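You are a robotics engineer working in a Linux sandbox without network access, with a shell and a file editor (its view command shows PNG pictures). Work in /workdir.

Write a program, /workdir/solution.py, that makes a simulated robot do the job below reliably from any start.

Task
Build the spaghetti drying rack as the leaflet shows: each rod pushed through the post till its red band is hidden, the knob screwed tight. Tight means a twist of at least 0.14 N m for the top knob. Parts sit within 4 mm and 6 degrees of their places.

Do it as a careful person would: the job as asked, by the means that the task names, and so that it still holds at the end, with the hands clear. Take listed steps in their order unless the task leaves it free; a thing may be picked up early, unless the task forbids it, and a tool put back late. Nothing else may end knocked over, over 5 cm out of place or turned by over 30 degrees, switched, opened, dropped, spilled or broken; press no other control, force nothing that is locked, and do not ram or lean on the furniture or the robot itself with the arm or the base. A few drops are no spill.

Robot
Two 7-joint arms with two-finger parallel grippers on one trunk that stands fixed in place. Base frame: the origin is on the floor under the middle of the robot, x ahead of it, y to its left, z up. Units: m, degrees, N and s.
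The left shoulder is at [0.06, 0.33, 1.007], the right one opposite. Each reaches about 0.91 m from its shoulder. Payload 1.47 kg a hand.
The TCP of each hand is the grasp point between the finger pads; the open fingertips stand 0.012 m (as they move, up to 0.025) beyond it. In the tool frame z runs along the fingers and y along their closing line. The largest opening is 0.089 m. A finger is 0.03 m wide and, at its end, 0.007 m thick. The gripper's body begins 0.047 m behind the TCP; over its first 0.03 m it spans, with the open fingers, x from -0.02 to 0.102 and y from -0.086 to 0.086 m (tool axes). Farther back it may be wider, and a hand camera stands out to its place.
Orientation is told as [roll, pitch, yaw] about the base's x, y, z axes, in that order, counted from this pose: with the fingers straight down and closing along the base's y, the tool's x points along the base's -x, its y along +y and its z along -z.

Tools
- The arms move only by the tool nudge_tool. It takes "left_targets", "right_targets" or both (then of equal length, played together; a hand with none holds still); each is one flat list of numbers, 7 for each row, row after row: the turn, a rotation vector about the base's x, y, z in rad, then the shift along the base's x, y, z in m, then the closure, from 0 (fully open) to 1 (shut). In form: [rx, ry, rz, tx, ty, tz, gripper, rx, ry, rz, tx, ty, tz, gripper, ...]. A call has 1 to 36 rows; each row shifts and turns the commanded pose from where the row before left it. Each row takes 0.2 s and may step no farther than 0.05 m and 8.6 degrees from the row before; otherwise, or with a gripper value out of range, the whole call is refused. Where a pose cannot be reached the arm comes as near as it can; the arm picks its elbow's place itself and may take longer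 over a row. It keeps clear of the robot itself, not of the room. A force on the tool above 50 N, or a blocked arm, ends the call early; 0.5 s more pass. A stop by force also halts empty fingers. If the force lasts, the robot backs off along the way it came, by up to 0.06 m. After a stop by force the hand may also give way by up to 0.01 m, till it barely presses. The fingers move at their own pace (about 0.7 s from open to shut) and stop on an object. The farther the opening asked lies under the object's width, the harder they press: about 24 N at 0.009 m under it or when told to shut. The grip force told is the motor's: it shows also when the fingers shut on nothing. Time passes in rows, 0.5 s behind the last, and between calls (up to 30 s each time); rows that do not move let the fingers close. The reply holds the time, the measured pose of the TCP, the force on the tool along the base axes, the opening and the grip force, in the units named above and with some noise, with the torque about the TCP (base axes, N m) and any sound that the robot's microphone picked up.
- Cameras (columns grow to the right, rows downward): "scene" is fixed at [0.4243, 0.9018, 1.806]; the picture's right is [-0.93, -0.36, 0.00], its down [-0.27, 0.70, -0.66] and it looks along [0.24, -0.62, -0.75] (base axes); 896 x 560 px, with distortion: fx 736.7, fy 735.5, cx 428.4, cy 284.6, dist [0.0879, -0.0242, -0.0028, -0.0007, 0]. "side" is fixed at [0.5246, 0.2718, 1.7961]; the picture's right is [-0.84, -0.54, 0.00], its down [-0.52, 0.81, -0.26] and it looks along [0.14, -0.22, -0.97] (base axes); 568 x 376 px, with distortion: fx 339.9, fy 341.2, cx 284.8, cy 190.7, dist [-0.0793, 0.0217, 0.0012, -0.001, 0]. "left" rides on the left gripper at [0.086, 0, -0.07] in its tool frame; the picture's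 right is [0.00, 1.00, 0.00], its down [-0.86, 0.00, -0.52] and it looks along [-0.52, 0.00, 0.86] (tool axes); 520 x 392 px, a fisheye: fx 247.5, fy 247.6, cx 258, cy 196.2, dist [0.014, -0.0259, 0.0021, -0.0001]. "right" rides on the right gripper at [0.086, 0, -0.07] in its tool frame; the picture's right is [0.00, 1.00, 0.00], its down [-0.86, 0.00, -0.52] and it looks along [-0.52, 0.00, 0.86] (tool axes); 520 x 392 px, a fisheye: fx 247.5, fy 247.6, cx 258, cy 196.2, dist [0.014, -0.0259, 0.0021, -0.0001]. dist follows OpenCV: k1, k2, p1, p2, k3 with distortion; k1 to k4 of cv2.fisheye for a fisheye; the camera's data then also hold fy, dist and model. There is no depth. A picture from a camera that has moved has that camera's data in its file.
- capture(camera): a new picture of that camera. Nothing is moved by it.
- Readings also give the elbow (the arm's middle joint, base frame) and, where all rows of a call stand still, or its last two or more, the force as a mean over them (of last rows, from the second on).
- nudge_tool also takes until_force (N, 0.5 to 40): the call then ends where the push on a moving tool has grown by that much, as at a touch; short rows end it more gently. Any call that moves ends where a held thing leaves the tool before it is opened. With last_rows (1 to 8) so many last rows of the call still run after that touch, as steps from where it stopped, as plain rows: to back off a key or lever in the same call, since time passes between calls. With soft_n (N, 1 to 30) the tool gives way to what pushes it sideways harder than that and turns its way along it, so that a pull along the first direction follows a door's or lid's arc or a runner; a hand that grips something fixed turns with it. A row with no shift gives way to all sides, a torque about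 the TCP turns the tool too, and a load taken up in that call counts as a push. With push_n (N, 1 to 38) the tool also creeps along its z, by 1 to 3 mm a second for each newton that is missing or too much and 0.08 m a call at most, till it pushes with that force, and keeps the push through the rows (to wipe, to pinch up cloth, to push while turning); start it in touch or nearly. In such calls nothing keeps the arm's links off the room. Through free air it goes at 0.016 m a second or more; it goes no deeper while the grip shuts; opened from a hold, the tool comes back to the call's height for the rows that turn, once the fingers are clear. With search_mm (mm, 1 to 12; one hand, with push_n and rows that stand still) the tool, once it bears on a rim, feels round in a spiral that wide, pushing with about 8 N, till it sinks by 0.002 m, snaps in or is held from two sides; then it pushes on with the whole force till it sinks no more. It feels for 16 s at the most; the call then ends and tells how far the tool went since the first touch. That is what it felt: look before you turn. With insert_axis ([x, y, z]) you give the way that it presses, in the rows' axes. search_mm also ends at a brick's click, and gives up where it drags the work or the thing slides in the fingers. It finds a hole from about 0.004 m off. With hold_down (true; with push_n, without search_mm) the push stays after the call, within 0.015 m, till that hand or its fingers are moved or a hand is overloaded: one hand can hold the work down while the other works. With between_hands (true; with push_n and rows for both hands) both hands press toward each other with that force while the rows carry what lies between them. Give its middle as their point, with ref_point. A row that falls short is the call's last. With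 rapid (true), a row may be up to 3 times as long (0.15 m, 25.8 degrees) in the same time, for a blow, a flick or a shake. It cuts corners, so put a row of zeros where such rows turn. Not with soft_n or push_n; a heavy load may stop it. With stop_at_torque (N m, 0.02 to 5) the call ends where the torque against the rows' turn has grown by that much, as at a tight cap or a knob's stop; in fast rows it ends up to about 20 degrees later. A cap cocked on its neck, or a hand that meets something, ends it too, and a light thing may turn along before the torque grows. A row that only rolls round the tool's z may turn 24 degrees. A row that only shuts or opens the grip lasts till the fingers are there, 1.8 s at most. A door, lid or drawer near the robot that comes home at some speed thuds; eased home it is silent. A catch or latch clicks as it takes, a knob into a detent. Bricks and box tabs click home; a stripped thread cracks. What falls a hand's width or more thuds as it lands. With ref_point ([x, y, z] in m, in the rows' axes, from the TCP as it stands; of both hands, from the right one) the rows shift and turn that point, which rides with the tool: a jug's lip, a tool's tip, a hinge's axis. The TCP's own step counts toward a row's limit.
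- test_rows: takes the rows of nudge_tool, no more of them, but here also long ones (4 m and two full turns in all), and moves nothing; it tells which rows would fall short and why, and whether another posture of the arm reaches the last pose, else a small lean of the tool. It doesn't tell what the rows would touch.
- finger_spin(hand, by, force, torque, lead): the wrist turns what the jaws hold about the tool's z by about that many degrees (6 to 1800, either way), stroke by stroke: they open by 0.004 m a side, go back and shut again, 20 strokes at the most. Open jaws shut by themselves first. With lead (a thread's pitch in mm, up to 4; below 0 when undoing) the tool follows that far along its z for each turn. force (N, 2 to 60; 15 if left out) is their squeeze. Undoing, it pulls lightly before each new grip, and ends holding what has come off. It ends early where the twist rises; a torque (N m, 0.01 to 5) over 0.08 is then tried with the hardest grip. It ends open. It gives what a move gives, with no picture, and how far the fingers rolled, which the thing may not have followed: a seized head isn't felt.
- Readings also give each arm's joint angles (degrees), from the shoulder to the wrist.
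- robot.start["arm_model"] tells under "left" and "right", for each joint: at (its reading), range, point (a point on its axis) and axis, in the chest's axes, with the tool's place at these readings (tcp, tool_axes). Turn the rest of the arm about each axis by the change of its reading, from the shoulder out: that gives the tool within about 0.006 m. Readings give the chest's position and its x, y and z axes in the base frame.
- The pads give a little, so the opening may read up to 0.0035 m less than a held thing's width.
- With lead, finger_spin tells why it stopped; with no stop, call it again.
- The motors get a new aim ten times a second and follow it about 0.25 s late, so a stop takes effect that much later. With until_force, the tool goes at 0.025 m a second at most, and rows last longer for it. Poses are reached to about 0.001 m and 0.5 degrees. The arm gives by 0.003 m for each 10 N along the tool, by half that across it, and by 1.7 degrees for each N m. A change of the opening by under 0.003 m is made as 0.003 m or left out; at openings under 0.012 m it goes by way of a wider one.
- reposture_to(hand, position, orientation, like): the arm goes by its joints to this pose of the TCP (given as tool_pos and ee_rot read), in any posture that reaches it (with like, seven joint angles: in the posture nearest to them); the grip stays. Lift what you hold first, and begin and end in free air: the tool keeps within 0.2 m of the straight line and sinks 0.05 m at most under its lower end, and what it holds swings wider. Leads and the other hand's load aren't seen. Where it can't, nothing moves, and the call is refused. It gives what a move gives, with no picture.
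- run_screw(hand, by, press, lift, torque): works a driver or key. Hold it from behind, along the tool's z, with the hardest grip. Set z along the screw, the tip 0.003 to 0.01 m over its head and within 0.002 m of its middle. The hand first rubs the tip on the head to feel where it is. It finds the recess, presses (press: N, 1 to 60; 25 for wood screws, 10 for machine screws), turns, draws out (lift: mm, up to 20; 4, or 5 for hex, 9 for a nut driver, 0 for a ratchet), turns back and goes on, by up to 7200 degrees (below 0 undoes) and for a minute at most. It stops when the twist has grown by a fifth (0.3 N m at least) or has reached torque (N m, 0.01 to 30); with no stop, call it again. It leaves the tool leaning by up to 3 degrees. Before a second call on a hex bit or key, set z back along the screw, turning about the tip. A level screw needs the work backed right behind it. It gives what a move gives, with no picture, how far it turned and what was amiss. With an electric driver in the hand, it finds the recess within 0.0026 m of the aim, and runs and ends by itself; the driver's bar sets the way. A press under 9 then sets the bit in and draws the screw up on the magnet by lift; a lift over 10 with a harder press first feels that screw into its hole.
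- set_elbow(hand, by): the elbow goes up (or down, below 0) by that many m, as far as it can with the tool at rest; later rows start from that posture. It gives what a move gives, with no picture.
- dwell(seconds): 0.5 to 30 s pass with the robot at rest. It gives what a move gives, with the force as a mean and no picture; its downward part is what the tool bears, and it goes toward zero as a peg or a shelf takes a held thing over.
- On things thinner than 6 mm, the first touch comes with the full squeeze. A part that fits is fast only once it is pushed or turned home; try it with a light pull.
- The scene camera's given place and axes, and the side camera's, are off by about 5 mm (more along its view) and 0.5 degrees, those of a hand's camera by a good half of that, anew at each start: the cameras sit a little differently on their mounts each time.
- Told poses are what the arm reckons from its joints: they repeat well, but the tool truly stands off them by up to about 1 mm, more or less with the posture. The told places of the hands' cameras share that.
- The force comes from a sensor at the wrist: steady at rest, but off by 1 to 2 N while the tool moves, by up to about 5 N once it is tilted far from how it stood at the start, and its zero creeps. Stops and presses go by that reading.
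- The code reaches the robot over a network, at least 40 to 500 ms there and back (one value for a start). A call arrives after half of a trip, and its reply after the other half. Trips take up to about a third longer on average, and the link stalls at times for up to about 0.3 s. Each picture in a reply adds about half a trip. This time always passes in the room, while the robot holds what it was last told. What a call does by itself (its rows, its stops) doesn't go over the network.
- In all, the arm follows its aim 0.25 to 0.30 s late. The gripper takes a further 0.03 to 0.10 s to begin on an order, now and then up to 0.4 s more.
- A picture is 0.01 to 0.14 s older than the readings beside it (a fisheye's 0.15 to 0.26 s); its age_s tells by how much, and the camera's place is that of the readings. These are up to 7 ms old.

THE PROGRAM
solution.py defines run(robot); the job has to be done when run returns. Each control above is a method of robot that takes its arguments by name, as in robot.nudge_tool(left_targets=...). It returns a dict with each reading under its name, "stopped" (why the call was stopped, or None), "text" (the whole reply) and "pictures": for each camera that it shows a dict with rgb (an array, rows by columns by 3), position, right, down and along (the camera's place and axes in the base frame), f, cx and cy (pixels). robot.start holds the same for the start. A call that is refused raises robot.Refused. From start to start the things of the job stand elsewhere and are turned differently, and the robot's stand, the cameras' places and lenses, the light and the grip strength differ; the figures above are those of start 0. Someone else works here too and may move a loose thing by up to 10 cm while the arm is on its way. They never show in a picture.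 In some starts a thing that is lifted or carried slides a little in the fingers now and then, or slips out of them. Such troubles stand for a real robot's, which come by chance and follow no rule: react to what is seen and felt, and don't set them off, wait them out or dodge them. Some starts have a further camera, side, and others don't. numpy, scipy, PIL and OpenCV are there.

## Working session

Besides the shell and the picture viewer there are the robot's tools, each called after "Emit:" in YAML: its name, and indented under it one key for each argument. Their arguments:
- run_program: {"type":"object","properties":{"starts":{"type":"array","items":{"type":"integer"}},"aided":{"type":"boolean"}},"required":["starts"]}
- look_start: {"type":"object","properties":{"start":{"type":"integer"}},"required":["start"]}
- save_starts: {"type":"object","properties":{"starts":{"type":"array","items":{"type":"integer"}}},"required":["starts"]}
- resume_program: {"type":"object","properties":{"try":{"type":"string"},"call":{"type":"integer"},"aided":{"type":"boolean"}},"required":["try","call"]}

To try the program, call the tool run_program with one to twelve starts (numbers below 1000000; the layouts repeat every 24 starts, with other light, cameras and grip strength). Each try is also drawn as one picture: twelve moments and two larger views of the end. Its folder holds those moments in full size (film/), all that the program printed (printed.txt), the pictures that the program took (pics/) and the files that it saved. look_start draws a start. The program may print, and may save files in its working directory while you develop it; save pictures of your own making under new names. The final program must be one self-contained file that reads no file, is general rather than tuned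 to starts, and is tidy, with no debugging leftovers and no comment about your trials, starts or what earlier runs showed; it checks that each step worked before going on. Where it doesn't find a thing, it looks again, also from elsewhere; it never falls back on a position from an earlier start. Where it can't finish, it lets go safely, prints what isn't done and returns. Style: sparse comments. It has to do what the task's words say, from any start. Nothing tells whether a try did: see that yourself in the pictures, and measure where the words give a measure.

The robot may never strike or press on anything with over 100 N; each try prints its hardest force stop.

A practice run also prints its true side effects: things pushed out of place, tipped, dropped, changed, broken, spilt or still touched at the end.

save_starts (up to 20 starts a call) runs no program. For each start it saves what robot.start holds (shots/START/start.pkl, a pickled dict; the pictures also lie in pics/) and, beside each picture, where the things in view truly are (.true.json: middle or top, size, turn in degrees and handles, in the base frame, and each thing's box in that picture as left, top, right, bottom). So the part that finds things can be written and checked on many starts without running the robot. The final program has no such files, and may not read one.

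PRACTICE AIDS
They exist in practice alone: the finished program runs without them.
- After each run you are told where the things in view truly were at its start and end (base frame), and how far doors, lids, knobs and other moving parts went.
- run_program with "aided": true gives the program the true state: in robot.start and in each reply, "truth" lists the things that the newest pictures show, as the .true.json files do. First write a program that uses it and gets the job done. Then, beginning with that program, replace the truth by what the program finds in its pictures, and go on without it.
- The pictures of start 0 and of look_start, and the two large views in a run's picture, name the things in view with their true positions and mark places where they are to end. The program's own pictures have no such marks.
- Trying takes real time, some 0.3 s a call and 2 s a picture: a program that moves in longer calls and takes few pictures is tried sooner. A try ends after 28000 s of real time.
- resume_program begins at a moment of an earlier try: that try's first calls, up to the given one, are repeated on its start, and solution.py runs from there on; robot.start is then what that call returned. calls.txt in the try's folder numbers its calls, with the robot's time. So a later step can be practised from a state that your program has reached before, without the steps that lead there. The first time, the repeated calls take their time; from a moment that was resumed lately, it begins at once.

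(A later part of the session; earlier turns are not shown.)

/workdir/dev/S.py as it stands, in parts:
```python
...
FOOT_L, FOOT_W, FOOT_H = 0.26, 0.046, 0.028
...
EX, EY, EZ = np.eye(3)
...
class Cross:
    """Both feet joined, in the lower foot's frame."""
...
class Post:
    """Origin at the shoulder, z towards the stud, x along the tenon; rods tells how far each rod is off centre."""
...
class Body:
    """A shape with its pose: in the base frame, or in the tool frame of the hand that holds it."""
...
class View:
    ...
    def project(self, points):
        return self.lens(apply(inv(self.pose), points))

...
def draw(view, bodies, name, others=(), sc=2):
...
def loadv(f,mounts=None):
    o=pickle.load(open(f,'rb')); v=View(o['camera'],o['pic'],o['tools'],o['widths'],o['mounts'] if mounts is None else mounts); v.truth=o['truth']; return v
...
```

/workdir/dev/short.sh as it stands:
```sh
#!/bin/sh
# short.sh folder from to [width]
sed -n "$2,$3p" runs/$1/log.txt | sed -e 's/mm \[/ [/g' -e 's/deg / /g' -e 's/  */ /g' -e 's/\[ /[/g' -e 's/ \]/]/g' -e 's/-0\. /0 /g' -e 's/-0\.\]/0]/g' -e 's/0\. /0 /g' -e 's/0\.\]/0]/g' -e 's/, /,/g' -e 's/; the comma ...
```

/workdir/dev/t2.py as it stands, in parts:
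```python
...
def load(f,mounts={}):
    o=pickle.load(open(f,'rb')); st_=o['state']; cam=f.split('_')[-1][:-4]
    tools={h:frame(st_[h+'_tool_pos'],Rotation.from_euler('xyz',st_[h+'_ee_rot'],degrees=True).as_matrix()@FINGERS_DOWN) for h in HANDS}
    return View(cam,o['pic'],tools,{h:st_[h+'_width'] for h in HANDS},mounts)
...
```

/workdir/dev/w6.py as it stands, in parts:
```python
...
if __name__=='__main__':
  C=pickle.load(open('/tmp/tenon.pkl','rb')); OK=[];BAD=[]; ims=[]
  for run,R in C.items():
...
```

```bash
cd /workdir; sed -n 268,290p src/g_job.py; sed -n 1,263p src/b_shapes.py | grep -n "" | sed -n 1,40p; grep -n "class Post" -A62 src/b_shapes.py; cat dev/devtail.py; ls dev/*.py | head -80
```

```text
        if grasp is None:
            grasps = [axis_grasp(post, 0.14 - sense * offset, sense, tilt, 0.012)
                      for offset in (0, 0.06) for tilt in (0, 25, 45) for sense in (1, -1)]
            return self.bring(post, grasps, 0.056, LEFT, self.post_grasp)
        need = wrap(BUILD_YAW - 90 - azimuth((self.base.pose @ grasp)[:3, 2]), 180)
        if abs(need) > 22:
            return self.turn_cross(need)
        self.make_way(LEFT)
        self.take(LEFT, post, [grasp], 0.056)
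        flip = min((0, 180), key=lambda a: abs(azimuth((self.base.pose @ turn(EZ, a) @ grasp)[:3, 2]) + 45))

        def seat():
            return self.base.pose @ shift(z=FOOT_H) @ turn(EZ, flip)

        def views():
            return reconcile([self.look(hand) for hand in HANDS], [self.base, post], [STANDING_FOOT, HELD])

        self.travel(LEFT, shift(z=0.065) @ seat() @ inv(post.pose))
        self.travel(RIGHT, hand_at(self.base.at + 0.075 * EZ - 0.14 * bearing(50), 50, 68))
        self.fit_rack(views(), reach=5)
        self.lower_in(post, seat, TENON_H, (0, 0, -TENON_H), views)
        self.let_go(post)
        self.grip(LEFT, 0.07)
1:
2:# ---------------------------------------------------------------- part outlines
3:# An outline holds rows of: point, tangent, direction off the part, and colour weights that fall in that direction.
4:
5:WOOD, RED, PALE, ANY = (1, 0, -1), (1, -1.4, 0.4), (0.3, 0.5, 0.2), (0, 0, 0)
6:
7:
8:def outline(points, tangents, outward, colour, keep):
9:    columns = [np.broadcast_to(np.asarray(c, float), points.shape) for c in (points, tangents, outward, colour)]
10:    return np.hstack(columns)[keep]
11:
12:
13:def corner_edge(points, tangents, n1, n2, eye, colour=WOOD, crease=ANY):
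14:    """The visible part of a convex edge between faces with normals n1 and n2."""
15:    sight = unit(eye - points)
16:    f1, f2 = (sight * n1).sum(1), (sight * n2).sum(1)
17:    front, back = np.maximum(f1, f2), np.minimum(f1, f2)
18:    keep = (front > 0.12) & ((back < 0.01) | (back > 0.17))
19:    outward = np.where((back < 0.01)[:, None], np.add(n1, n2), n2)
20:    return outline(points, tangents, outward, np.where((back < 0.01)[:, None], colour, crease), keep)
21:
22:
23:def straight_edge(a, b, n1, n2, eye, n, **colours):
24:    a, b = np.asarray(a, float), np.asarray(b, float)
25:    return corner_edge(np.linspace(a, b, n + 2)[1:-1], unit(b - a), n1, n2, eye, **colours)
26:
27:
28:def circle(r, z, n):
29:    t = np.arange(n) * 2 * np.pi / n
30:    radial = np.c_[np.cos(t), np.sin(t), 0 * t]
31:    return radial * r + z * EZ, np.cross(EZ, radial), radial
32:
33:
34:def rim(r, z, side, eye, n, **colours):
35:    points, tangents, radial = circle(r, z, n)
36:    return corner_edge(points, tangents, side * EZ, radial, eye, **colours)
37:
38:
39:def flanks(r, heights, eye, colour=WOOD):
40:    half = np.degrees(np.arccos(min(r / max(norm(eye[:2]), 1e-9), 1)))
112:class Post:
113-    """Origin at the shoulder, z towards the stud, x along the tenon; rods tells how far each rod is off centre."""
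114-    name, colour, axis, middle = 'post', WOOD, EZ, 0.134
115-    rests, grips = POST_R, (0.031, 0.039)
116-
117-    def __init__(self, rods=(), seated=False):
118-        self.rods, self.filled, self.seated = list(rods), len(rods), seated
119-        self.solids = round_bar(POST_R, 0.001, POST_H - 0.001) + [box((0, 0, POST_H + 0.006), (0.002, 0.002, 0.006))]
120-        if seated:
121-            self.solids += [box(off * EZ, (0.007, 0.006, ROD_L / 2), hole_frame(k)) for k, off in enumerate(rods)]
122-        else:
123-            self.solids.append(box((0, 0, -0.013), (0.01, 0.006, 0.0125)))
124-
125-    def edges(self, eye):
126-        edges = [flanks(POST_R, np.linspace(0.008, POST_H - 0.004, 44), eye), rim(POST_R, POST_H, 1, eye, 28)]
127-        t = np.arange(16) * np.pi / 8
128-        x, y = HOLE_R * np.cos(t), HOLE_R * np.sin(t)
129-        mouth = np.c_[x, y, np.sqrt(POST_R ** 2 - x ** 2)]
130-        tangents = unit(np.roll(mouth, -1, 0) - np.roll(mouth, 1, 0))
131-        normals = unit(mouth * (1, 0, 1))
132-        for k in range(self.filled, RODS):
133-            pose = hole_frame(k)
134-            if pose[:3, 2] @ eye < 0:
135-                pose = pose @ turn(EY, 180)
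136-            facing = (unit(apply(inv(pose), eye) - mouth) * normals).sum(1) > 0.3
137-            edges.append(moved(outline(mouth, tangents, (0, 0, POST_R) - mouth, PALE, facing), pose))
138-        if not self.seated:
139-            edges.append(rim(POST_R, 0, -1, eye, 28))
140-            x, y, z = TENON_L / 2, TENON_W / 2, 0.0005 - TENON_H
141-            for s in (-1, 1):
142-                edges.append(straight_edge((-x, s * (y - 0.0005), z), (x, s * (y - 0.0005), z), -EZ, s * EY, eye, 8))
143-                edges.append(straight_edge((s * (x - 0.0005), -y, z), (s * (x - 0.0005), y, z), -EZ, s * EX, eye, 5))
144-                edges += [straight_edge((s * x, t * y, z), (s * x, t * y, 0), s * EX, t * EY, eye, 8) for t in (-1, 1)]
145-        return np.vstack(edges)
146-
147-
148-class Rod:
149-    """Origin in its middle, z along it."""
150-    name, colour, axis, middle = 'rod', WOOD, EZ, 0.0
151-    rests, grips = ROD_R, (0.008, 0.014)
152-    solids = round_bar(ROD_R, 0.002 - ROD_L / 2, ROD_L / 2 - 0.002)
153-
154-    def edges(self, eye):
155-        heights = np.linspace(0.02, ROD_L / 2 - 0.004, 18)
156-        edges = [flanks(ROD_R, np.r_[-heights, heights], eye), flanks(ROD_R, np.linspace(-0.01, 0.01, 4), eye, RED)]
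157-        for s in (-1, 1):
158-            points, tangents, radial = circle(ROD_R, s * BAND_L / 2, 24)
159-            edges.append(outline(points, tangents, s * EZ, RED, (unit(eye - points) * radial).sum(1) > 0.3))
160-            edges.append(self.end(s, eye))
161-        return np.vstack(edges)
162-
163-    @staticmethod
164-    def end(s, eye):
165-        """The silhouette of a chamfered end."""
166-        sight = unit(eye - s * ROD_L / 2 * EZ)
167-        cone = abs(sight[2]) < 0.7
168-        points, tangents, radial = circle(ROD_R - 0.0017 * cone, s * (ROD_L / 2 - 0.0017 * (not cone)), 24)
169-        lean = radial @ unit(sight * (1, 1, 0))
170-        return outline(points, tangents, s * EZ, WOOD, (lean if s * sight[2] < 0 else -lean) > 0.6)
171-
172-
173-class Knob:
174-    """Origin at the bore's mouth, z towards the head."""

# ======== dev helpers
import pickle, time, os
np.set_printoptions(precision=4, suppress=True, linewidth=170)
def draw(view, bodies, name, others=(), sc=2):
    im = cv2.resize(view.rgb[:, :, ::-1], None, fx=sc, fy=sc, interpolation=cv2.INTER_CUBIC)
    cam = view.pose
    solids = view.solids + [(b.world(view.tools) @ at, half) for b in list(bodies)+list(others) for at, half in b.shape.solids]
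    for b in bodies:
        w = b.world(view.tools); e = b.shape.edges(apply(inv(w), cam[:3, 3])); P = apply(w, e[:, :3]); h = hidden(P, cam[:3, 3], solids)
        for u, hh in zip(view.project(P), h):
            if not hh and abs(u).max()<3000:
                c=np.round(u * sc + (sc-1)/2).astype(int)
                if sc>1: cv2.circle(im, tuple(c), 1, (255, 255, 0), -1)
                elif 0<=c[0]<im.shape[1] and 0<=c[1]<im.shape[0]: im[c[1],c[0]]=(255,255,0)
    if name: cv2.imwrite(name, im)
    return im
def desc(T):
    return f"p{np.round(T[:3,3]*1000,1)} xaz{azimuth(T[:3,0]):.1f} z{np.round(T[:3,2],3)}"
def rel(T):
    v=untwist(T); return f"{np.round(v[:3]*1000,1)}mm {np.round(np.degrees(v[3:]),1)}deg"
def st(A,h,t=''):
    r=A.reading; print(f"{t} t{r['time_s']} {r[h+'_tool_pos']} {r[h+'_ee_rot']} F{r[h+'_contact_force']} T{r[h+'_wrist_torque']} w{r[h+'_width']} g{r[h+'_gripper_force']}", 'STOP' if A.stopped else '')
_look=Arms.look; _call=Arms.call; _n=[0,0]
def look(self,camera):
    n=_n[1]; v=_look(self,camera); _n[0]+=1; self.truth=self.reading.get('truth'); v.n=_n[0]
    if _n[1]>n+1: print(f'  v{v.n} took {_n[1]-n} pictures')
    pickle.dump(dict(camera=camera,pic=self.reading['pictures'][camera],tools=v.tools,widths=v.widths,truth=self.truth,mounts=dict(self.mounts)),open(f'v{_n[0]:03d}.pkl','wb'))
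    return v
def call(self,control,**kw):
    _n[1]+=1
    r=_call(self,control,**kw)
    extra=[l for l in self.text.split('\n') if not l.startswith(('left_','right_','chest','time_s')) and 'joints allow' not in l and 'stops so far' not in l and l!=self.stopped and l.strip()]
    if control=='capture': return r
    if (self.stopped and "as much as was asked" not in self.stopped) or extra: print(f"  [call {_n[1]} {control} t{self.reading['time_s']}]",self.stopped or "",extra or "",*[np.round(self.reading[h+"_joint angles"]).astype(int).tolist() for h in HANDS if "reach" in self.text and h+"_targets" in kw])
    return r
Arms.look=look; Arms.call=call
def loadv(f,mounts=None):
    o=pickle.load(open(f,'rb')); v=View(o['camera'],o['pic'],o['tools'],o['widths'],o['mounts'] if mounts is None else mounts); v.truth=o['truth']; return v
def tru(A,name):
    return [t for t in (A.truth or []) if t['name']==name and 'centre' in t]
def trs(A,*names):
    print('   truth',[(t['name'],t['centre'],t.get('yaw'),t.get('tilt')) for n in names for t in tru(A,n)])
def terr(b,truth,tools):
    n={'feet':'lower foot','post':'rack post','rod':'drying rod','knob':'top knob'}.get(b.shape.name,b.shape.name)
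    c=apply(b.world(tools),(0,0,b.shape.middle)); T=[t for t in truth or [] if t['name']==n and 'centre' in t]
    if not T: return '?'
    return np.round(min((c-t['centre'] for t in T),key=norm)*1e3).astype(int).tolist()
_play=Arms.play; _feel=Arms.feel; _ch=Workshop.check_hold; _fr=Job.fit_rack; _rf=Workshop.refit; _cs=Job.choose_site
def feel(self,hand,way,force,step=.004):
    a=self.tool(hand); r=_feel(self,hand,way,force,step); print(f'  feel {hand} {norm(way)*1e3:.0f} went {norm((self.tool(hand)-a)[:3,3])*1e3:.1f} {r} F{self.force(hand)}'); return r
def ch(self,body,views=None):
    old=body.pose
    try: _ch(self,body,views)
    finally: print(f'  v{_n[0]} hold {body.shape.name} {body.score:.2f} moved {rel(inv(body.pivot())@inv(old)@body.pose@body.pivot())} err {terr(body,self.truth,self.tools())} w{self.width(body.hand)}')
def fr(self,views,reach=3):
    old=[b.pose for b in (self.base,self.post) if b]
    try: _fr(self,views,reach)
    finally: print(f'  v{_n[0]} rack',*[f'{b.score:.2f} {rel(inv(o)@b.pose)} err {terr(b,self.truth,self.tools())};' for b,o in zip((self.base,self.post),old)], f'tilt {angle(self.post.axis,EZ):.1f}' if self.post else '')
def rf(self,views,body,**k):
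    old=body.pose
    try: _rf(self,views,body,**k)
    finally: print(f'  v{_n[0]} refit {body.shape.name} {body.score:.2f} {rel(inv(old)@body.pose)} err {terr(body,self.truth,self.tools())}')
def cs(self):
    _cs(self); print('  site',self.site,'room',self.room([b for b in self.loose if isinstance(b.shape,(LowerFoot,Knob))])[0][tuple(np.round((self.site-GRID[0,0])[:2]/CELL).astype(int))])
Arms.feel=feel; Workshop.check_hold=ch; Job.fit_rack=fr; Workshop.refit=rf; Job.choose_site=cs
_sv=Job.survey
def sv(self,thorough):
    try: _sv(self,thorough)
    finally: print(f'  v{_n[0]} survey',[(b.shape.name[:3],round(b.score,2),terr(b,self.truth,self.tools())) for b in self.bodies if b.shape.name!='rod' or b.score<.8], 'rods',sum(b.shape.name=='rod' for b in self.loose))
Job.survey=sv
import builtins,sys,traceback
_run=run
def run(robot):
    log=open('log.txt','w'); pr=builtins.print; g=globals()
    g['print']=lambda *a,**k:(pr(*a,**k,file=log),log.flush())
    t=time.time()
    try: _run(robot)
    except Exception: print(traceback.format_exc()[-900:])
    print('real',round(time.time()-t)); 
    pr(open('log.txt').read().strip().split('\n')[-2][:200])
_ns=Job.next_step; _bo=band_offset; _sp=Job.spin_rack; _ka=knob_at; _dn=Workshop.draw_near; _so=stud_offset; _mr=Job.measure_rods; _gh=Workshop.go_home; _rp=Arms.repose; _cr=Job.centre_rod; _br=Job.bring; _tr=threaded_rods
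def pack(b): return b and (type(b.shape).__name__, getattr(b.shape,'rods',None), getattr(b.shape,'seated',None), b.pose, b.hand)
def unpack(t): return t and Body(Post(t[1],t[2]) if t[0]=='Post' else globals()[t[0]](), t[3], t[4])
KEEP='mounts aim closure came_from table table_edge bare site tight checks_due lift lost'.split()
def ns(self):
    r=_ns(self); print('STEP',r[0],self.reading['time_s'],'call',_n[1])
    if self.bare is not None:
        pickle.dump(dict({k:getattr(self,k) for k in KEEP},loose=[pack(b) for b in self.loose],rack=[pack(b) for b in (self.base,self.post,self.knob)],start={k:v for k,v in self.robot.start.items() if k not in('pictures','truth')}),open(f"s{self.reading['time_s']:.0f}.pkl",'wb'))
    return r
def restore(robot,path):
    S=pickle.load(open(path,'rb')); now=dict(robot.start)
    for k,v in S['start'].items(): robot.start.setdefault(k,v)
    J=Job(robot)
    for k in KEEP: setattr(J,k,S.get(k,getattr(J,k)))
    J.table_edge=GRID[(J.bare[:, abs(GRID[0, :, 1]) < 0.4].mean(1) > 0.5).argmax(), 0, 0]
    J.loose=[unpack(t) for t in S['loose']]; J.base,J.post,J.knob=[unpack(t) for t in S['rack']]; J.built=[b for b in (J.base,J.post,J.knob) if b]
    return J
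def true_offs(J):
    T=[t for t in J.truth or [] if 'centre' in t]; p=[t for t in T if t['name']=='rack post']; o=[]
    for k in range(J.post.shape.filled if p else 0):
        h=J.post.pose@hole_frame(k); c=[np.array(t['centre']) for t in T if t['name']=='drying rod' and abs(t['centre'][2]-h[2,3])<.009]
        o.append(round(float((c[0]-p[0]['centre']-J.post.axis*(h[2,3]-p[0]['centre'][2]))@h[:3,2]*1e3),1) if c else None)
    return o
def band_offset(*a):
    r=_bo(*a); print(f'  band {r*1e3:.0f}'); return r
def stud_offset(view,*a):
    r=_so(view,*a); print(f'    stud {view.camera} {np.round(r*1e3,1)}'); return r
def threaded_rods(view,post,known):
    r=_tr(view,post,known); print(f'    v{view.n} rods',*[f'{apply(inv(post.pose@hole_frame(k)),b.at)[2]*1e3:.1f}' if b else '-' for k,b in enumerate(r)]); return r
def mr(self):
    try: _mr(self)
    finally: print('  offs',np.round(np.array(self.post.shape.rods)*1e3,1),'true',true_offs(self))
def cr(self,k,a):
    print('  centre',k+1); _cr(self,k,a)
def sp(self,d,lift=0):
    a=azimuth(self.post.pose[:3,0])
    try: return _sp(self,d,lift)
    finally: print(f'  spin {d:.0f} lift {lift} -> {wrap(azimuth(self.post.pose[:3,0])-a):.0f}; hand {azimuth(self.aim[LEFT][:3,0]):.0f}')
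def knob_at(*a):
    r=_ka(*a); print(f'  knob_at {r.score:.2f} mid {np.round(r.middle,3)} axis {np.round(r.axis,2)}'); return r
def dn(self,body):
    print('  draw_near',body.shape.name,np.round(body.middle,3)); return _dn(self,body)
def br(self,body,*a):
    print('  bring',body.shape.name,np.round(body.middle,3),round(azimuth(body.axis))); return _br(self,body,*a)
def rp(self,hand,goal):
    j=self.joints(hand); r=_rp(self,hand,goal); print('  repose',hand,r,j.astype(int).tolist(),self.joints(hand).astype(int).tolist()); return r
Job.next_step=ns; Job.spin_rack=sp; Workshop.draw_near=dn; Job.measure_rods=mr; Job.centre_rod=cr; Job.bring=br; Arms.repose=rp
dev/S.py
dev/base.py
dev/c1.py
dev/c2.py
dev/cam.py
dev/crop.py
dev/devtail.py
dev/empty.py
dev/j1.py
dev/k1.py
dev/kin.py
dev/meas.py
dev/mont.py
dev/pv.py
dev/rods.py
dev/show.py
dev/t1.py
dev/t10.py
dev/t11.py
dev/t2.py
dev/t3.py
dev/t4.py
dev/t5.py
dev/t50.py
dev/t51.py
dev/t52.py
dev/t53.py
dev/t54.py
dev/t6.py
dev/t7.py
dev/t8.py
dev/t9.py
dev/truth.py
dev/tv.py
dev/w1.py
dev/w2.py
dev/w3.py
dev/w4.py
dev/w5.py
dev/w6.py
dev/x1.py
dev/x2.py
dev/x20.py
dev/x21.py
dev/x22.py
dev/x3.py
dev/x4.py
dev/x5.py
dev/x6.py
dev/x7.py
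dev/x8.py
dev/x9.py
dev/y1.py
dev/y2.py
dev/y3.py
dev/y4.py
dev/y5.py
dev/y6.py
dev/y7.py
dev/y8.py
dev/y9.py
dev/z1.py
dev/z10.py
dev/z11.py
dev/z2.py
dev/z3.py
dev/z4.py
dev/z5.py
dev/z6.py
dev/z7.py
dev/z8.py
dev/z9.py
```

```bash
cd /workdir/dev; python3 w6.py
```

```text
121  -(-1.8,-0.2|4.8) -(-1.5,0.0|4.4) 0.89 0.95
122  +(1.4,0.2|-1.4) 0.84 0.96
123  +(2.9,0.2|-2.2) 0.88 0.96
125  +(2.4,0.1|-1.9) 0.89 0.96
127  +(1.8,0.5|-1.3) 0.87 0.95
129  +(2.4,0.1|-2.3) 0.87 0.97
130  +(-1.9,0.0|0.4) 0.74 0.94
131  +(-1.3,0.1|-1.1) 0.87 0.96
133  -(-0.0,0.1|2.8) -(0.4,0.1|3.9) 0.81 0.95
134  -(1.4,0.2|4.8) +(1.4,-1.5|-0.8) 0.77 0.94
135  +(2.2,0.3|-2.9) 0.86 0.95
136  -(0.9,-4.5|0.1) -(1.0,-4.8|-1.2) 0.84 0.96
137  +(1.2,0.1|-1.2) 0.89 0.96
138  +(1.3,0.3|-0.8) 0.89 0.97
139  +(1.2,0.2|-1.5) 0.81 0.94
140  -(1.0,0.2|0.5) -(0.5,0.2|3.4) 0.86 0.94
141  +(1.0,0.1|-2.0) 0.93 0.93
142  +(2.3,-0.2|-1.0) 0.85 0.96
143  +(1.8,-0.0|-1.6) 0.89 0.97
145  +(2.3,0.2|-0.7) 0.88 0.94
148  +(1.4,0.2|-0.8) 0.89 0.96
150  -(3.5,0.1|-1.2) -(3.6,-0.4|-0.2) +(2.7,-0.3|-1.9) 0.91 0.96
163  +(3.2,0.2|-0.8) 0.89 0.96
156  +(-1.1,0.1|-2.9) 0.93 0.95
159  -(-2.3,0.0|-0.8) -(-2.5,0.2|-0.5) -(-3.3,0.0|-0.9) -(-0.9,0.1|2.9) -(-1.2,-1.2|3.4) -(-1.7,1.0|3.9) -(-4.2,-0.1|1.1) +(0.5,-0.1|0.3) 0.85 0.96
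160  -(-1.6,0.2|5.4) -(-1.4,-0.2|5.0) -(-2.4,-0.2|6.9) +(-0.0,-0.1|0.5) 0.89 0.95
161  -(-2.3,-0.0|-1.6) -(-2.0,0.0|-1.0) -(-3.2,-0.1|-0.9) -(-1.7,0.2|3.9) -(-2.3,-1.5|-0.2) -(-2.6,1.3|-0.1) -(-4.4,0.0|-0.5) +(0.0,-0.1|-0.8) 0.90 0.96
162  +(1.6,0.4|-0.9) 0.86 0.94
164  -(-3.1,-0.4|-0.9) -(-2.5,-0.1|0.3) -(-3.9,-0.2|0.5) 0.85 0.95
174  -(2.2,0.3|4.5) -(1.5,0.2|4.2) +(0.6,0.2|0.6) 0.86 0.93
175  +(1.2,0.2|-1.5) 0.90 0.96
176  -(0.1,-0.5|1.5) +(-0.1,0.0|-1.8) 0.90 0.93
200  -(-6.7,-0.1|0.9) -(-6.7,-0.7|0.8) -(-7.4,-0.6|1.3) -(-5.8,-0.7|2.5) -(-7.6,-2.1|2.1) -(-7.3,0.1|2.3) -(-8.9,-0.9|1.0) -(-4.7,-0.5|1.8) 0.87 0.96
ok 41 [0.8674 0.0632] [1.1603 0.3028]
```

```bash
cd /workdir/dev; cat > w7.py <<'E'
from S import *
C=pickle.load(open('/tmp/tenon.pkl','rb')); ims=[]
for run,R in C.items():
    if run[-3:] not in ('200','159','161','150','164','175'): continue
    n,went,b,p=R[0]
    v=loadv(f'{run}/v{n-1:03d}.pkl'); post=Body(Post(),p,LEFT); feet=Body(Cross(),b)
    c=np.round(v.project(b[:3,3]+(FOOT_H+.04)*EZ)*3).astype(int); im=draw(v,[post,feet],None,sc=3)[max(c[1]-330,0):c[1]+170,c[0]-250:c[0]+250]; im=cv2.resize(im,(500,500)); cv2.putText(im,run[-3:],(4,14),0,.5,(0,255,255)); ims.append(im)
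cv2.imwrite('v/a.png',np.vstack([np.hstack(ims[:3]),np.hstack(ims[3:6])]))
E
python3 w7.py
```

```text
(no output)
```

View /workdir/dev/v/a.png

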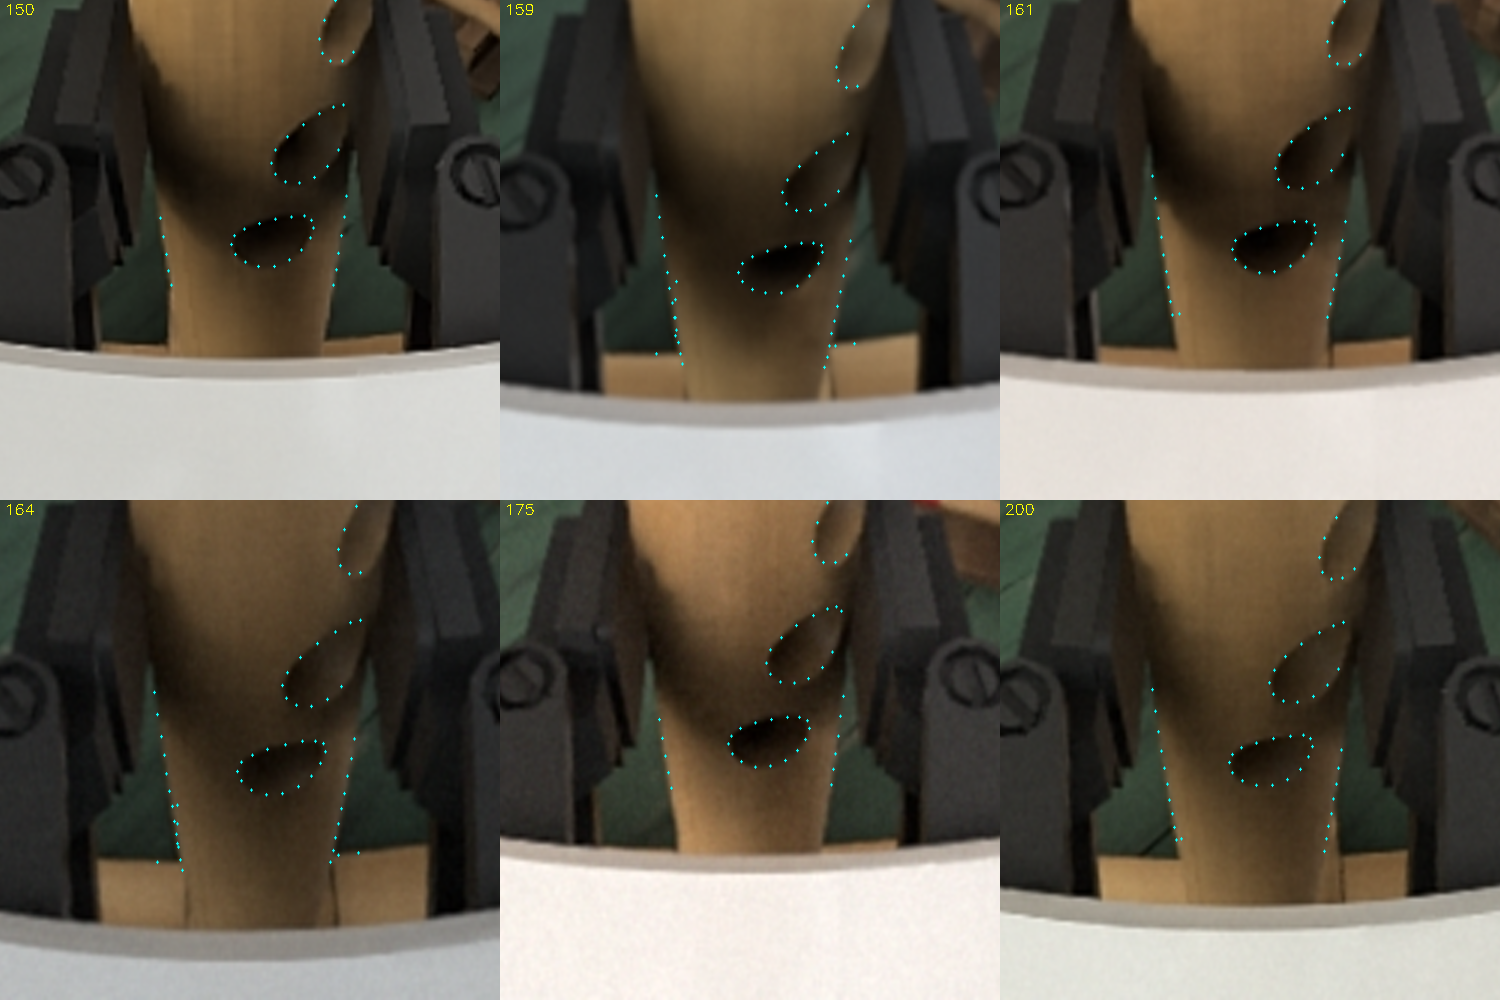

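```bash
cd /workdir; for r in 034_start160 034_start174 034_start159 034_start161 034_start164 034_start176 033_start150; do echo $r; awk '/^STEP the post/{p=1} /^STEP rod/{p=0} p' runs/$r/log.txt | grep "feel left 34" | head -9; done; grep -n "^[A-Z_, ]* = " src/a_geom.py; sed -n 60,111p src/b_shapes.py
```

```text
034_start160
  feel left 34 went 7.5 True F[ 1.9 -1.5 -0.4]
  feel left 34 went 7.9 True F[ 1.7 -1.3 -0.4]
  feel left 34 went 9.4 True F[ 1.7 -1.3 -2.2]
  feel left 34 went 31.1 False F[0.2 0.  3.2]
034_start174
  feel left 34 went 7.5 True F[ 1.4  0.4 -3. ]
  feel left 34 went 7.9 True F[ 0.6  0.5 -2.7]
  feel left 34 went 30.8 True F[ 0.6  0.6 -0.9]
034_start159
  feel left 34 went 1.5 True F[ 2.  -0.7  0.8]
  feel left 34 went 2.3 True F[ 1.8 -0.4  1. ]
  feel left 34 went 2.5 True F[ 1.5 -0.4  0.9]
  feel left 34 went 6.4 True F[ 1.4 -0.3 -1. ]
  feel left 34 went 6.5 True F[ 1.  -0.1 -0.8]
  feel left 34 went 6.4 True F[ 0.9 -0.2 -0.6]
  feel left 34 went 3.6 True F[ 1.5 -0.3  1. ]
  feel left 34 went 29.9 True F[ 1.8 -0.5  1. ]
034_start161
  feel left 34 went 2.0 True F[0.6 1.2 0. ]
  feel left 34 went 2.2 True F[0.5 1.3 0.2]
  feel left 34 went 2.1 True F[0.2 1.4 0.5]
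  feel left 34 went 6.8 True F[-0.2  1.  -1.4]
  feel left 34 went 3.5 True F[0.5 1.2 0. ]
  feel left 34 went 2.7 True F[0.4 0.5 0.2]
  feel left 34 went 2.8 True F[0.9 0.6 0.1]
  feel left 34 went 28.6 True F[ 0.   0.9 -0.8]
034_start164
  feel left 34 went 2.4 True F[-3.7 -1.4  1.2]
  feel left 34 went 2.9 True F[-4.6 -1.2  1.3]
  feel left 34 went 3.6 True F[-4.2 -1.4  0.9]
  feel left 34 went 21.3 True F[-5.1 -1.3 -0.2]
034_start176
  feel left 34 went 5.7 True F[-0.7  0.7  0.2]
  feel left 34 went 28.2 True F[-0.3  0.   1.7]
033_start150
  feel left 34 went 2.8 True F[-0.6 -0.8 -1.3]
  feel left 34 went 3.3 True F[-0.7 -0.9 -1.9]
  feel left 34 went 28.6 True F[ 0.  -0.5 -1. ]
10:FOOT_L, FOOT_W, FOOT_H = 0.26, 0.046, 0.028
11:NOTCH_W, MORTISE_L, MORTISE_W = 0.047, 0.023, 0.015
12:POST_R, POST_H, STUD_H = 0.018, 0.285, 0.012
13:TENON_L, TENON_W, TENON_H = 0.022, 0.014, 0.0265
15:ROD_R, ROD_L, BAND_L = 0.006, 0.26, 0.03
16:KNOB_R, NECK_R, BORE_R, KNOB_H = 0.0168, 0.013, 0.003, 0.037
17:KNOB_PROFILE = [(NECK_R, 0.0), (NECK_R, 0.015), (KNOB_R, 0.0185), (KNOB_R, 0.032), (0.012, KNOB_H)]
18:EX, EY, EZ = np.eye(3)
        for t in (-1, 1):
            edges.append(straight_edge((s * inner, t * y, z), (s * x, t * y, z), EZ, t * EY, eye, 16, crease=PALE))
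            edges.append(straight_edge((s * x, t * y, 0.006), (s * x, t * y, z), s * EX, t * EY, eye, 3))
    return np.vstack(edges)


def box(centre, half, pose=np.eye(4)):
    return pose @ frame(centre), np.asarray(half, float)


def round_bar(r, z0, z1):
    return [box((0, 0, (z0 + z1) / 2), (0.82 * r, 0.5 * r, (z1 - z0) / 2), turn(EZ, a)) for a in (0, 60, 120)]


class LowerFoot:
    """Origin under its middle, x along it."""
    name, colour, axis, middle = 'lower foot', WOOD, EX, FOOT_H / 2
    rests, grips = FOOT_H / 2, (0.041, 0.049)
    solids = [box((s * 0.077, 0, 0.014), (0.052, 0.022, 0.013)) for s in (-1, 1)]

    def edges(self, eye):
        x, y, z = NOTCH_W / 2, FOOT_W / 2, FOOT_H / 2
        edges = [bar_edges(x, eye), mortise(MORTISE_L / 2, MORTISE_W / 2, z, eye)]
        for s in (-1, 1):
            edges.append(straight_edge((s * x, -y, 2 * z), (s * x, y, 2 * z), EZ, -s * EX, eye, 10,
                                       colour=PALE, crease=PALE))
            if eye[1] * s < y:
                edges.append(straight_edge((-x, s * y, z), (x, s * y, z), EZ, s * EY, eye, 8))
        return np.vstack(edges)


class UpperFoot:
    name, colour, axis, middle = 'upper foot', WOOD, EX, FOOT_H / 2
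    rests, grips = FOOT_H / 2, (0.041, 0.049)
    solids = [box((0, 0, 0.014), (0.129, 0.022, 0.013))]

    def edges(self, eye):
        return np.vstack([bar_edges(0.0, eye), mortise(MORTISE_W / 2, MORTISE_L / 2, FOOT_H, eye)])


class Cross:
    """Both feet joined, in the lower foot's frame."""
    name, colour, axis, middle = 'feet', WOOD, EX, FOOT_H / 2
    rests, grips = FOOT_H / 2, (0.041, 0.049)
    solids = [box((0, 0, 0.014), (0.129, 0.022, 0.013), turn(EZ, a)) for a in (0, 90)]

    def edges(self, eye):
        across = turn(EZ, 90)
        return np.vstack([bar_edges(FOOT_W / 2, eye), moved(bar_edges(FOOT_W / 2, apply(inv(across), eye)), across),
                          mortise(MORTISE_L / 2, MORTISE_W / 2, FOOT_H, eye)])
```

```bash
cd /workdir; ls runs/034_start164 | grep -v "^v[0-9]" | head -30; sh dev/short.sh 034_start164 1 400 170 | grep -n -i -B12 -A6 "knob.*slipped\|slipped.*knob\|leaves\|left the tool" | tail -60; sh dev/short.sh 033_start152 1 60 170 | head -50
```

```text
calls.txt
film
film.png
log.txt
pics
printed.txt
s1007.pkl
s1072.pkl
s1127.pkl
s1158.pkl
s1181.pkl
s1226.pkl
s1280.pkl
s1328.pkl
s1382.pkl
s1430.pkl
s1478.pkl
s151.pkl
s230.pkl
s306.pkl
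s338.pkl
s416.pkl
s508.pkl
s569.pkl
s643.pkl
s714.pkl
s784.pkl
s858.pkl
s914.pkl
solution.py
5- knob_at 0.43 mid [0.545 0.206 0.764] axis [-0.04 0.21 -0.98]
6- repose right True [-142,48,148,151,-39,33,21] [-136,51,143,150,-47,37,27]
7- repose left True [2,-41,-4,153,11,27,-19] [38,-51,-37,151,-41,35,18]
8- repose right True [-138,42,157,117,-24,61,13] [-134,43,155,117,-27,62,15]
9- knob_at 0.83 mid [0.546 0.207 0.759] axis [-0.03 -0.02 -1.]
10-STEP the lower foot 151.2 call 44
11- site [0.596 0.108 0.7395] room 0.165
12- knob_at 0.81 mid [0.546 0.208 0.759] axis [-0.01 0.02 -1.]
13- v21 refit knob 0.88 [-0.7 1. 1.9] [0 0 0] err ?
14- v22 refit knob 0.89 [-0.3 0 -0.3] [0 0 0] err ?
15- feel left 30 went 30.5 False F[0.2 0.4 -0.1]
16- v23 hold knob 0.81 moved [-0.5 0.4 0.3] [0.1 0 -0.1] err ? w0.0337
17: [call 59 nudge_tool t205.1] stopped in row 7 (left hand): the held thing left the tool 
18:Trouble with the lower foot: the left hand did not arrive (stopped in row 7 (left hand): the held thing left the tool).
19- [call 60 nudge_tool t206.6] ['heard: thud,thud']
20- v28 survey [('rod',0.8,'?'),('rod',0.77,'?'),('rod',0.7,'?'),('rod',0.66,'?'),('rod',0.79,'?'),('rod',0.65,'?'),('rod',0.77,'?'),('rod',0.66,'?'),('rod',0.75,'?'),('upp'
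21-STEP the lower foot 229.9 call 72
22- v35 survey [('rod',0.79,'?'),('rod',0.74,'?'),('rod',0.77,'?'),('rod',0.78,'?'),('rod',0.74,'?'),('rod',0.79,'?'),('rod',0.7,'?'),('rod',0.74,'?'),('upp',0.87,'?'),('low
23- v36 refit lower foot 0.97 [-1.2 1. -1.4] [0 -0.2 -0.1] err ?
24- v37 refit lower foot 0.95 [-0.4 0.1 0.4] [0 -0.1 0] err ?
--
182- v124 rack 0.93 [0.3 -0.2 0] [0 0 -0.1] err ?; 0.80 [0.6 1.3 -0.7] [0.2 0.3 -0.2] err ?; tilt 0.9
183- feel right 18 went 19.2 False F[0 -0.2 -0.6]
184- feel right 1 went 1.7 False F[0.1 -0.2 -0.1]
185- v126 rack 0.85 [0.5 -2.1 0] [0 0 -0.1] err ?; 0.76 [0.1 -1.9 1.7] [-0.1 -0.3 -1.1] err ?; tilt 0.5
186- band 0
187- repose right True [-166,7,169,75,-176,-70,172] [-127,45,153,116,-32,65,18]
188-STEP rod 7 857.8 call 401
189- v127 rack 0.96 [0 0 0] [0 0 0] err ?; 0.86 [0.1 0 0] [0 0 0] err ?; tilt 0.2
190- spin -21 lift 0.0 -> -20; hand 64
191- v128 refit rod 0.93 [0.6 0.3 -1.] [0.3 0.5 0] err ?
192- v129 refit rod 0.92 [-0.4 0 -0.3] [-0.1 0 0] err ?
193- feel right 30 went 28.7 False F[0.6 0 3.2]
194: [call 412 nudge_tool t875.5] stopped in row 6 (right hand): the held thing left the tool 
195:Trouble with rod 7: the right hand did not arrive (stopped in row 6 (right hand): the held thing left the tool).
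196- repose right True [-140,41,158,117,-22,61,11] [-136,43,156,117,-25,62,14]
197- feel left 60 went 60.1 False F[-0.3 0.4 -1.1]
198- v132 rack 0.65 [-0.8 0 0.2] [0 0 -0.2] err ?; 0.69 [-0.7 0.5 1.7] [0.6 -0.1 -0.8] err ?; tilt 0.8
199- band -75
200- v134 survey [('fee',0.65,'?'),('pos',0.69,'?'),('rod',0.75,'?'),('rod',0.74,'?')] rods 3
201-STEP rod 7 914.3 call 430
STEP finding the parts 0.0 call 0
 repose right True [-56,-15,7,119,1,75,130] [39,-49,-33,151,-41,34,23]
 repose left True [60,-21,-22,120,-8,80,-138] [38,-52,-37,151,-41,35,18]
 repose left True [-157,8,156,75,-174,-70,167] [32,-41,-21,117,-16,60,3]
 knob_at 0.57 mid [0.603 0.162 0.761] axis [-0.02 -0.01 -1.]
 knob_at 0.46 mid [0.72 -0.324 0.761] axis [-0.01 -0.99 -0.15]
 repose right True [21,-43,-17,153,-16,27,5] [39,-49,-33,151,-41,34,23]
 repose left True [26,-46,-27,152,-24,29,6] [38,-51,-37,151,-42,35,18]
 repose left True [-164,7,161,75,-173,-70,167] [-40,-40,19,116,36,67,-35]
 knob_at 0.57 mid [0.603 0.161 0.761] axis [-0.02 0 -1.]
 knob_at 0.47 mid [0.72 -0.324 0.761] axis [-0.01 -0.99 -0.16]
STEP the lower foot 204.3 call 45
 site [0.614 0.084 0.7412] room 0.141
 knob_at 0.78 mid [0.607 0.165 0.759] axis [-0.03 0 -1.]
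 v21 refit knob 0.89 [1.2 -0.6 -0.5] [0 0 0] err ?
 v22 refit knob 0.90 [-0.2 -0.5 0.2] [0 0 0] err ?
 feel left 30 went 30.7 False F[-0.1 0 0]
 v23 hold knob 0.79 moved [-0.5 -2.2 0] [-0.3 0.6 0.2] err ? w0.0337
 v24 hold knob 0.81 moved [0.7 -0.1 -0.7] [-0.2 -0.8 0.1] err ? w0.0337
 [call 62 nudge_tool t271.1] stopped in row 4 (left hand): the held thing left the tool ['heard: thud,thud']
Trouble with the lower foot: the left hand did not arrive (stopped in row 4 (left hand): the held thing left the tool).
 feel left 60 went 59.6 False F[0.3 0.2 -0.4]
 knob_at 0.53 mid [0.7 -0.381 0.764] axis [-0.39 -0.92 0.09]
 knob_at 0.53 mid [0.713 -0.323 0.765] axis [0.04 1. 0.08]
 v29 survey [('rod',0.79,'?'),('rod',0.73,'?'),('rod',0.78,'?'),('rod',0.67,'?'),('rod',0.66,'?'),('upp',0.89,'?'),('low',0.82,'?'),('pos',0.79,'?'),('kno',0.52,'?')] rod
STEP the lower foot 300.4 call 76
 knob_at 0.53 mid [0.7 -0.381 0.767] axis [0.23 0.97 0.01]
Trouble with the lower foot: the knob is not where it was.
 knob_at 0.49 mid [0.713 -0.323 0.763] axis [0.01 0.99 0.12]
 v40 survey [('rod',0.74,'?'),('upp',0.76,'?'),('low',0.72,'?'),('pos',0.66,'?'),('kno',0.48,'?')] rods 10
STEP the lower foot 372.9 call 102
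 knob_at 0.58 mid [0.71 -0.324 0.772] axis [-0.22 -0.97 -0.01]
 draw_near knob [0.71 -0.324 0.772]
Trouble with the lower foot: the knob lay out of reach.
 knob_at 0.56 mid [0.701 -0.382 0.763] axis [0.24 0.93 -0.29]
 v49 survey [('rod',0.78,'?'),('rod',0.78,'?'),('rod',0.76,'?'),('rod',0.76,'?'),('rod',0.7,'?'),('upp',0.72,'?'),('low',0.72,'?'),('pos',0.63,'?'),('kno',0.57,'?')] rods
STEP the lower foot 440.0 call 123
 knob_at 0.61 mid [0.7 -0.381 0.765] axis [-0.25 -0.97 -0.02]
 draw_near knob [0.7 -0.381 0.765]
Trouble with the lower foot: the knob lay out of reach.
 knob_at 0.52 mid [0.713 -0.323 0.764] axis [0 0.99 0.13]
 knob_at 0.40 mid [0.746 -0.177 0.758] axis [0.25 0.88 0.4]
 knob_at 0.50 mid [0.701 -0.381 0.762] axis [0.28 0.92 -0.26]
 v58 survey [('rod',0.79,'?'),('rod',0.79,'?'),('rod',0.78,'?'),('rod',0.76,'?'),('rod',0.68,'?'),('upp',0.69,'?'),('low',0.7,'?'),('pos',0.61,'?'),('kno',0.53,'?')] rods
STEP the lower foot 504.8 call 144
 knob_at 0.57 mid [0.71 -0.324 0.772] axis [-0.23 -0.97 -0.02]
 draw_near knob [0.71 -0.324 0.772]
Trouble with the lower foot: the knob lay out of reach.
 knob_at 0.53 mid [0.714 -0.323 0.764] axis [0 0.99 0.13]
 knob_at 0.43 mid [0.744 -0.172 0.758] axis [0.86 -0.51 0.08]
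```

```bash
cd /workdir; ls -d src_*; diff -r src src_034 && echo same; grep -n "def stud_offset" -B2 -A28 src/d_find.py; grep -n "def hand_at" -A8 src/a_geom.py; grep -n "def best_of" -A3 src/*.py; sed -n 173,215p src/b_shapes.py
```

```text
src_024
src_027
src_029
src_030
src_033
src_034
same
217-
218-
219:def stud_offset(view, post, knob, known):
220-    """The way from the knob's mouth to the stud's tip; only its part across the sight is sure."""
221-    top = stub_at(view, Stub(POST_R, 0.04, WOOD), post.pose @ shift(z=POST_H), known)
222-    neck = stub_at(view, Stub(NECK_R, 0.013, RED), knob.world(view.tools) @ turn(EX, 180), known)
223-    return apply(top.pose, STUD_H * EZ) - neck.at
224-
225-
226-def find_knob(views, table, known):
227-    level = table + 0.022
228-    blobs = bar_scores(agreed(views, level, redness, known), 0.028, 0.028, 0.015, yaws=[0])
229-    bands = [body.at for body in known if isinstance(body.shape, Rod) and body.hand is None]
230-    for band in bands:
231-        blobs[:, norm((GRID - band)[..., :2], axis=-1) < 0.025] = 0
232-    knobs = [knob_at(views, point + level * EZ, known) for point, _ in peaks(blobs, 0.03, 0.03, 3, 0.1)]
233-    knob = best_of(knob for knob in knobs if all(norm(knob.middle - band) > 0.018 for band in bands))
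234-    return knob if knob and knob.score > 0.45 else None
95:def hand_at(p, heading, tilt=0.0, depth=0.0):
96-    """Tool pose with the camera towards heading, the fingers tilted that way, and p depth beyond the TCP."""
97-    return upright(p, heading) @ turn(EY, -tilt) @ turn(EX, 180) @ shift(z=-depth)
98-
99-
100-def tip_reach(width):
101-    """How far the fingertips stand beyond the TCP."""
102-    return np.sqrt(0.055 ** 2 - (width / 2 - 0.009) ** 2) - 0.030
103-
src/d_find.py:87:def best_of(bodies):
src/d_find.py-88-    return max(bodies, key=lambda body: body.score, default=None)
src/d_find.py-89-
src/d_find.py-90-
class Knob:
    """Origin at the bore's mouth, z towards the head."""
    name, colour, axis, middle = 'knob', RED, EZ, KNOB_H / 2
    rests, grips = KNOB_R, (0.022, 0.04)
    solids = round_bar(0.0125, 0.001, KNOB_H - 0.001) + round_bar(KNOB_R, 0.02, 0.031)

    def edges(self, eye):
        profile = np.array([(0, 0)] + KNOB_PROFILE + [(0, KNOB_H)])
        runs = unit(np.diff(profile, axis=0))
        points, tangents, radial = circle(BORE_R, 0, 12)
        edges = [outline(points, tangents, -radial, RED, unit(eye - points)[:, 2] < -0.4)]
        for (r, z), (r2, z2), before, after in zip(profile[1:], profile[2:], runs, runs[1:]):
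            if before[0] * after[1] > before[1] * after[0]:
                points, tangents, radial = circle(r, z, 40)
                n1, n2 = (run[1] * radial - run[0] * EZ for run in (before, after))
                f1, f2 = ((unit(eye - points) * n).sum(1) for n in (n1, n2))
                edges.append(outline(points, tangents, n1 + n2, RED, f1 * f2 < 0))
            level = (r + after[0] * (eye[2] - z) / max(after[1], 1e-9)) / max(norm(eye[:2]), 1e-9)
            for s in (-1, 1) * bool(abs(level) < 0.9):
                side = bearing(azimuth(eye) + s * np.degrees(np.arccos(level)))
                points = np.linspace(r * side + z * EZ, r2 * side + z2 * EZ, int((z2 - z) / 0.002) + 2)[1:-1]
                edges.append(outline(points, after[0] * side + after[1] * EZ, side, RED, slice(None)))
        return np.vstack(edges)


class Stub:
    """The end of a round part: origin on its end face, z out of that."""
    solids = []

    def __init__(self, radius, length, colour):
        self.radius, self.length, self.colour = radius, length, colour

    def edges(self, eye):
        points, tangents, radial = circle(self.radius, 0, 48)
        sight = unit(eye - points)
        end, side = sight[:, 2], (sight * radial).sum(1)
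        return np.vstack([flanks(self.radius, np.linspace(-self.length, -0.002, 16), eye, self.colour),
                          outline(points, tangents, radial + EZ, self.colour, (end * side < 0) & (abs(side) > 0.3)),
                          outline(points, tangents, radial, ANY, np.minimum(end, side) > 0.17)])


def moved(edges, pose):
    rot = pose[:3, :3].T
```

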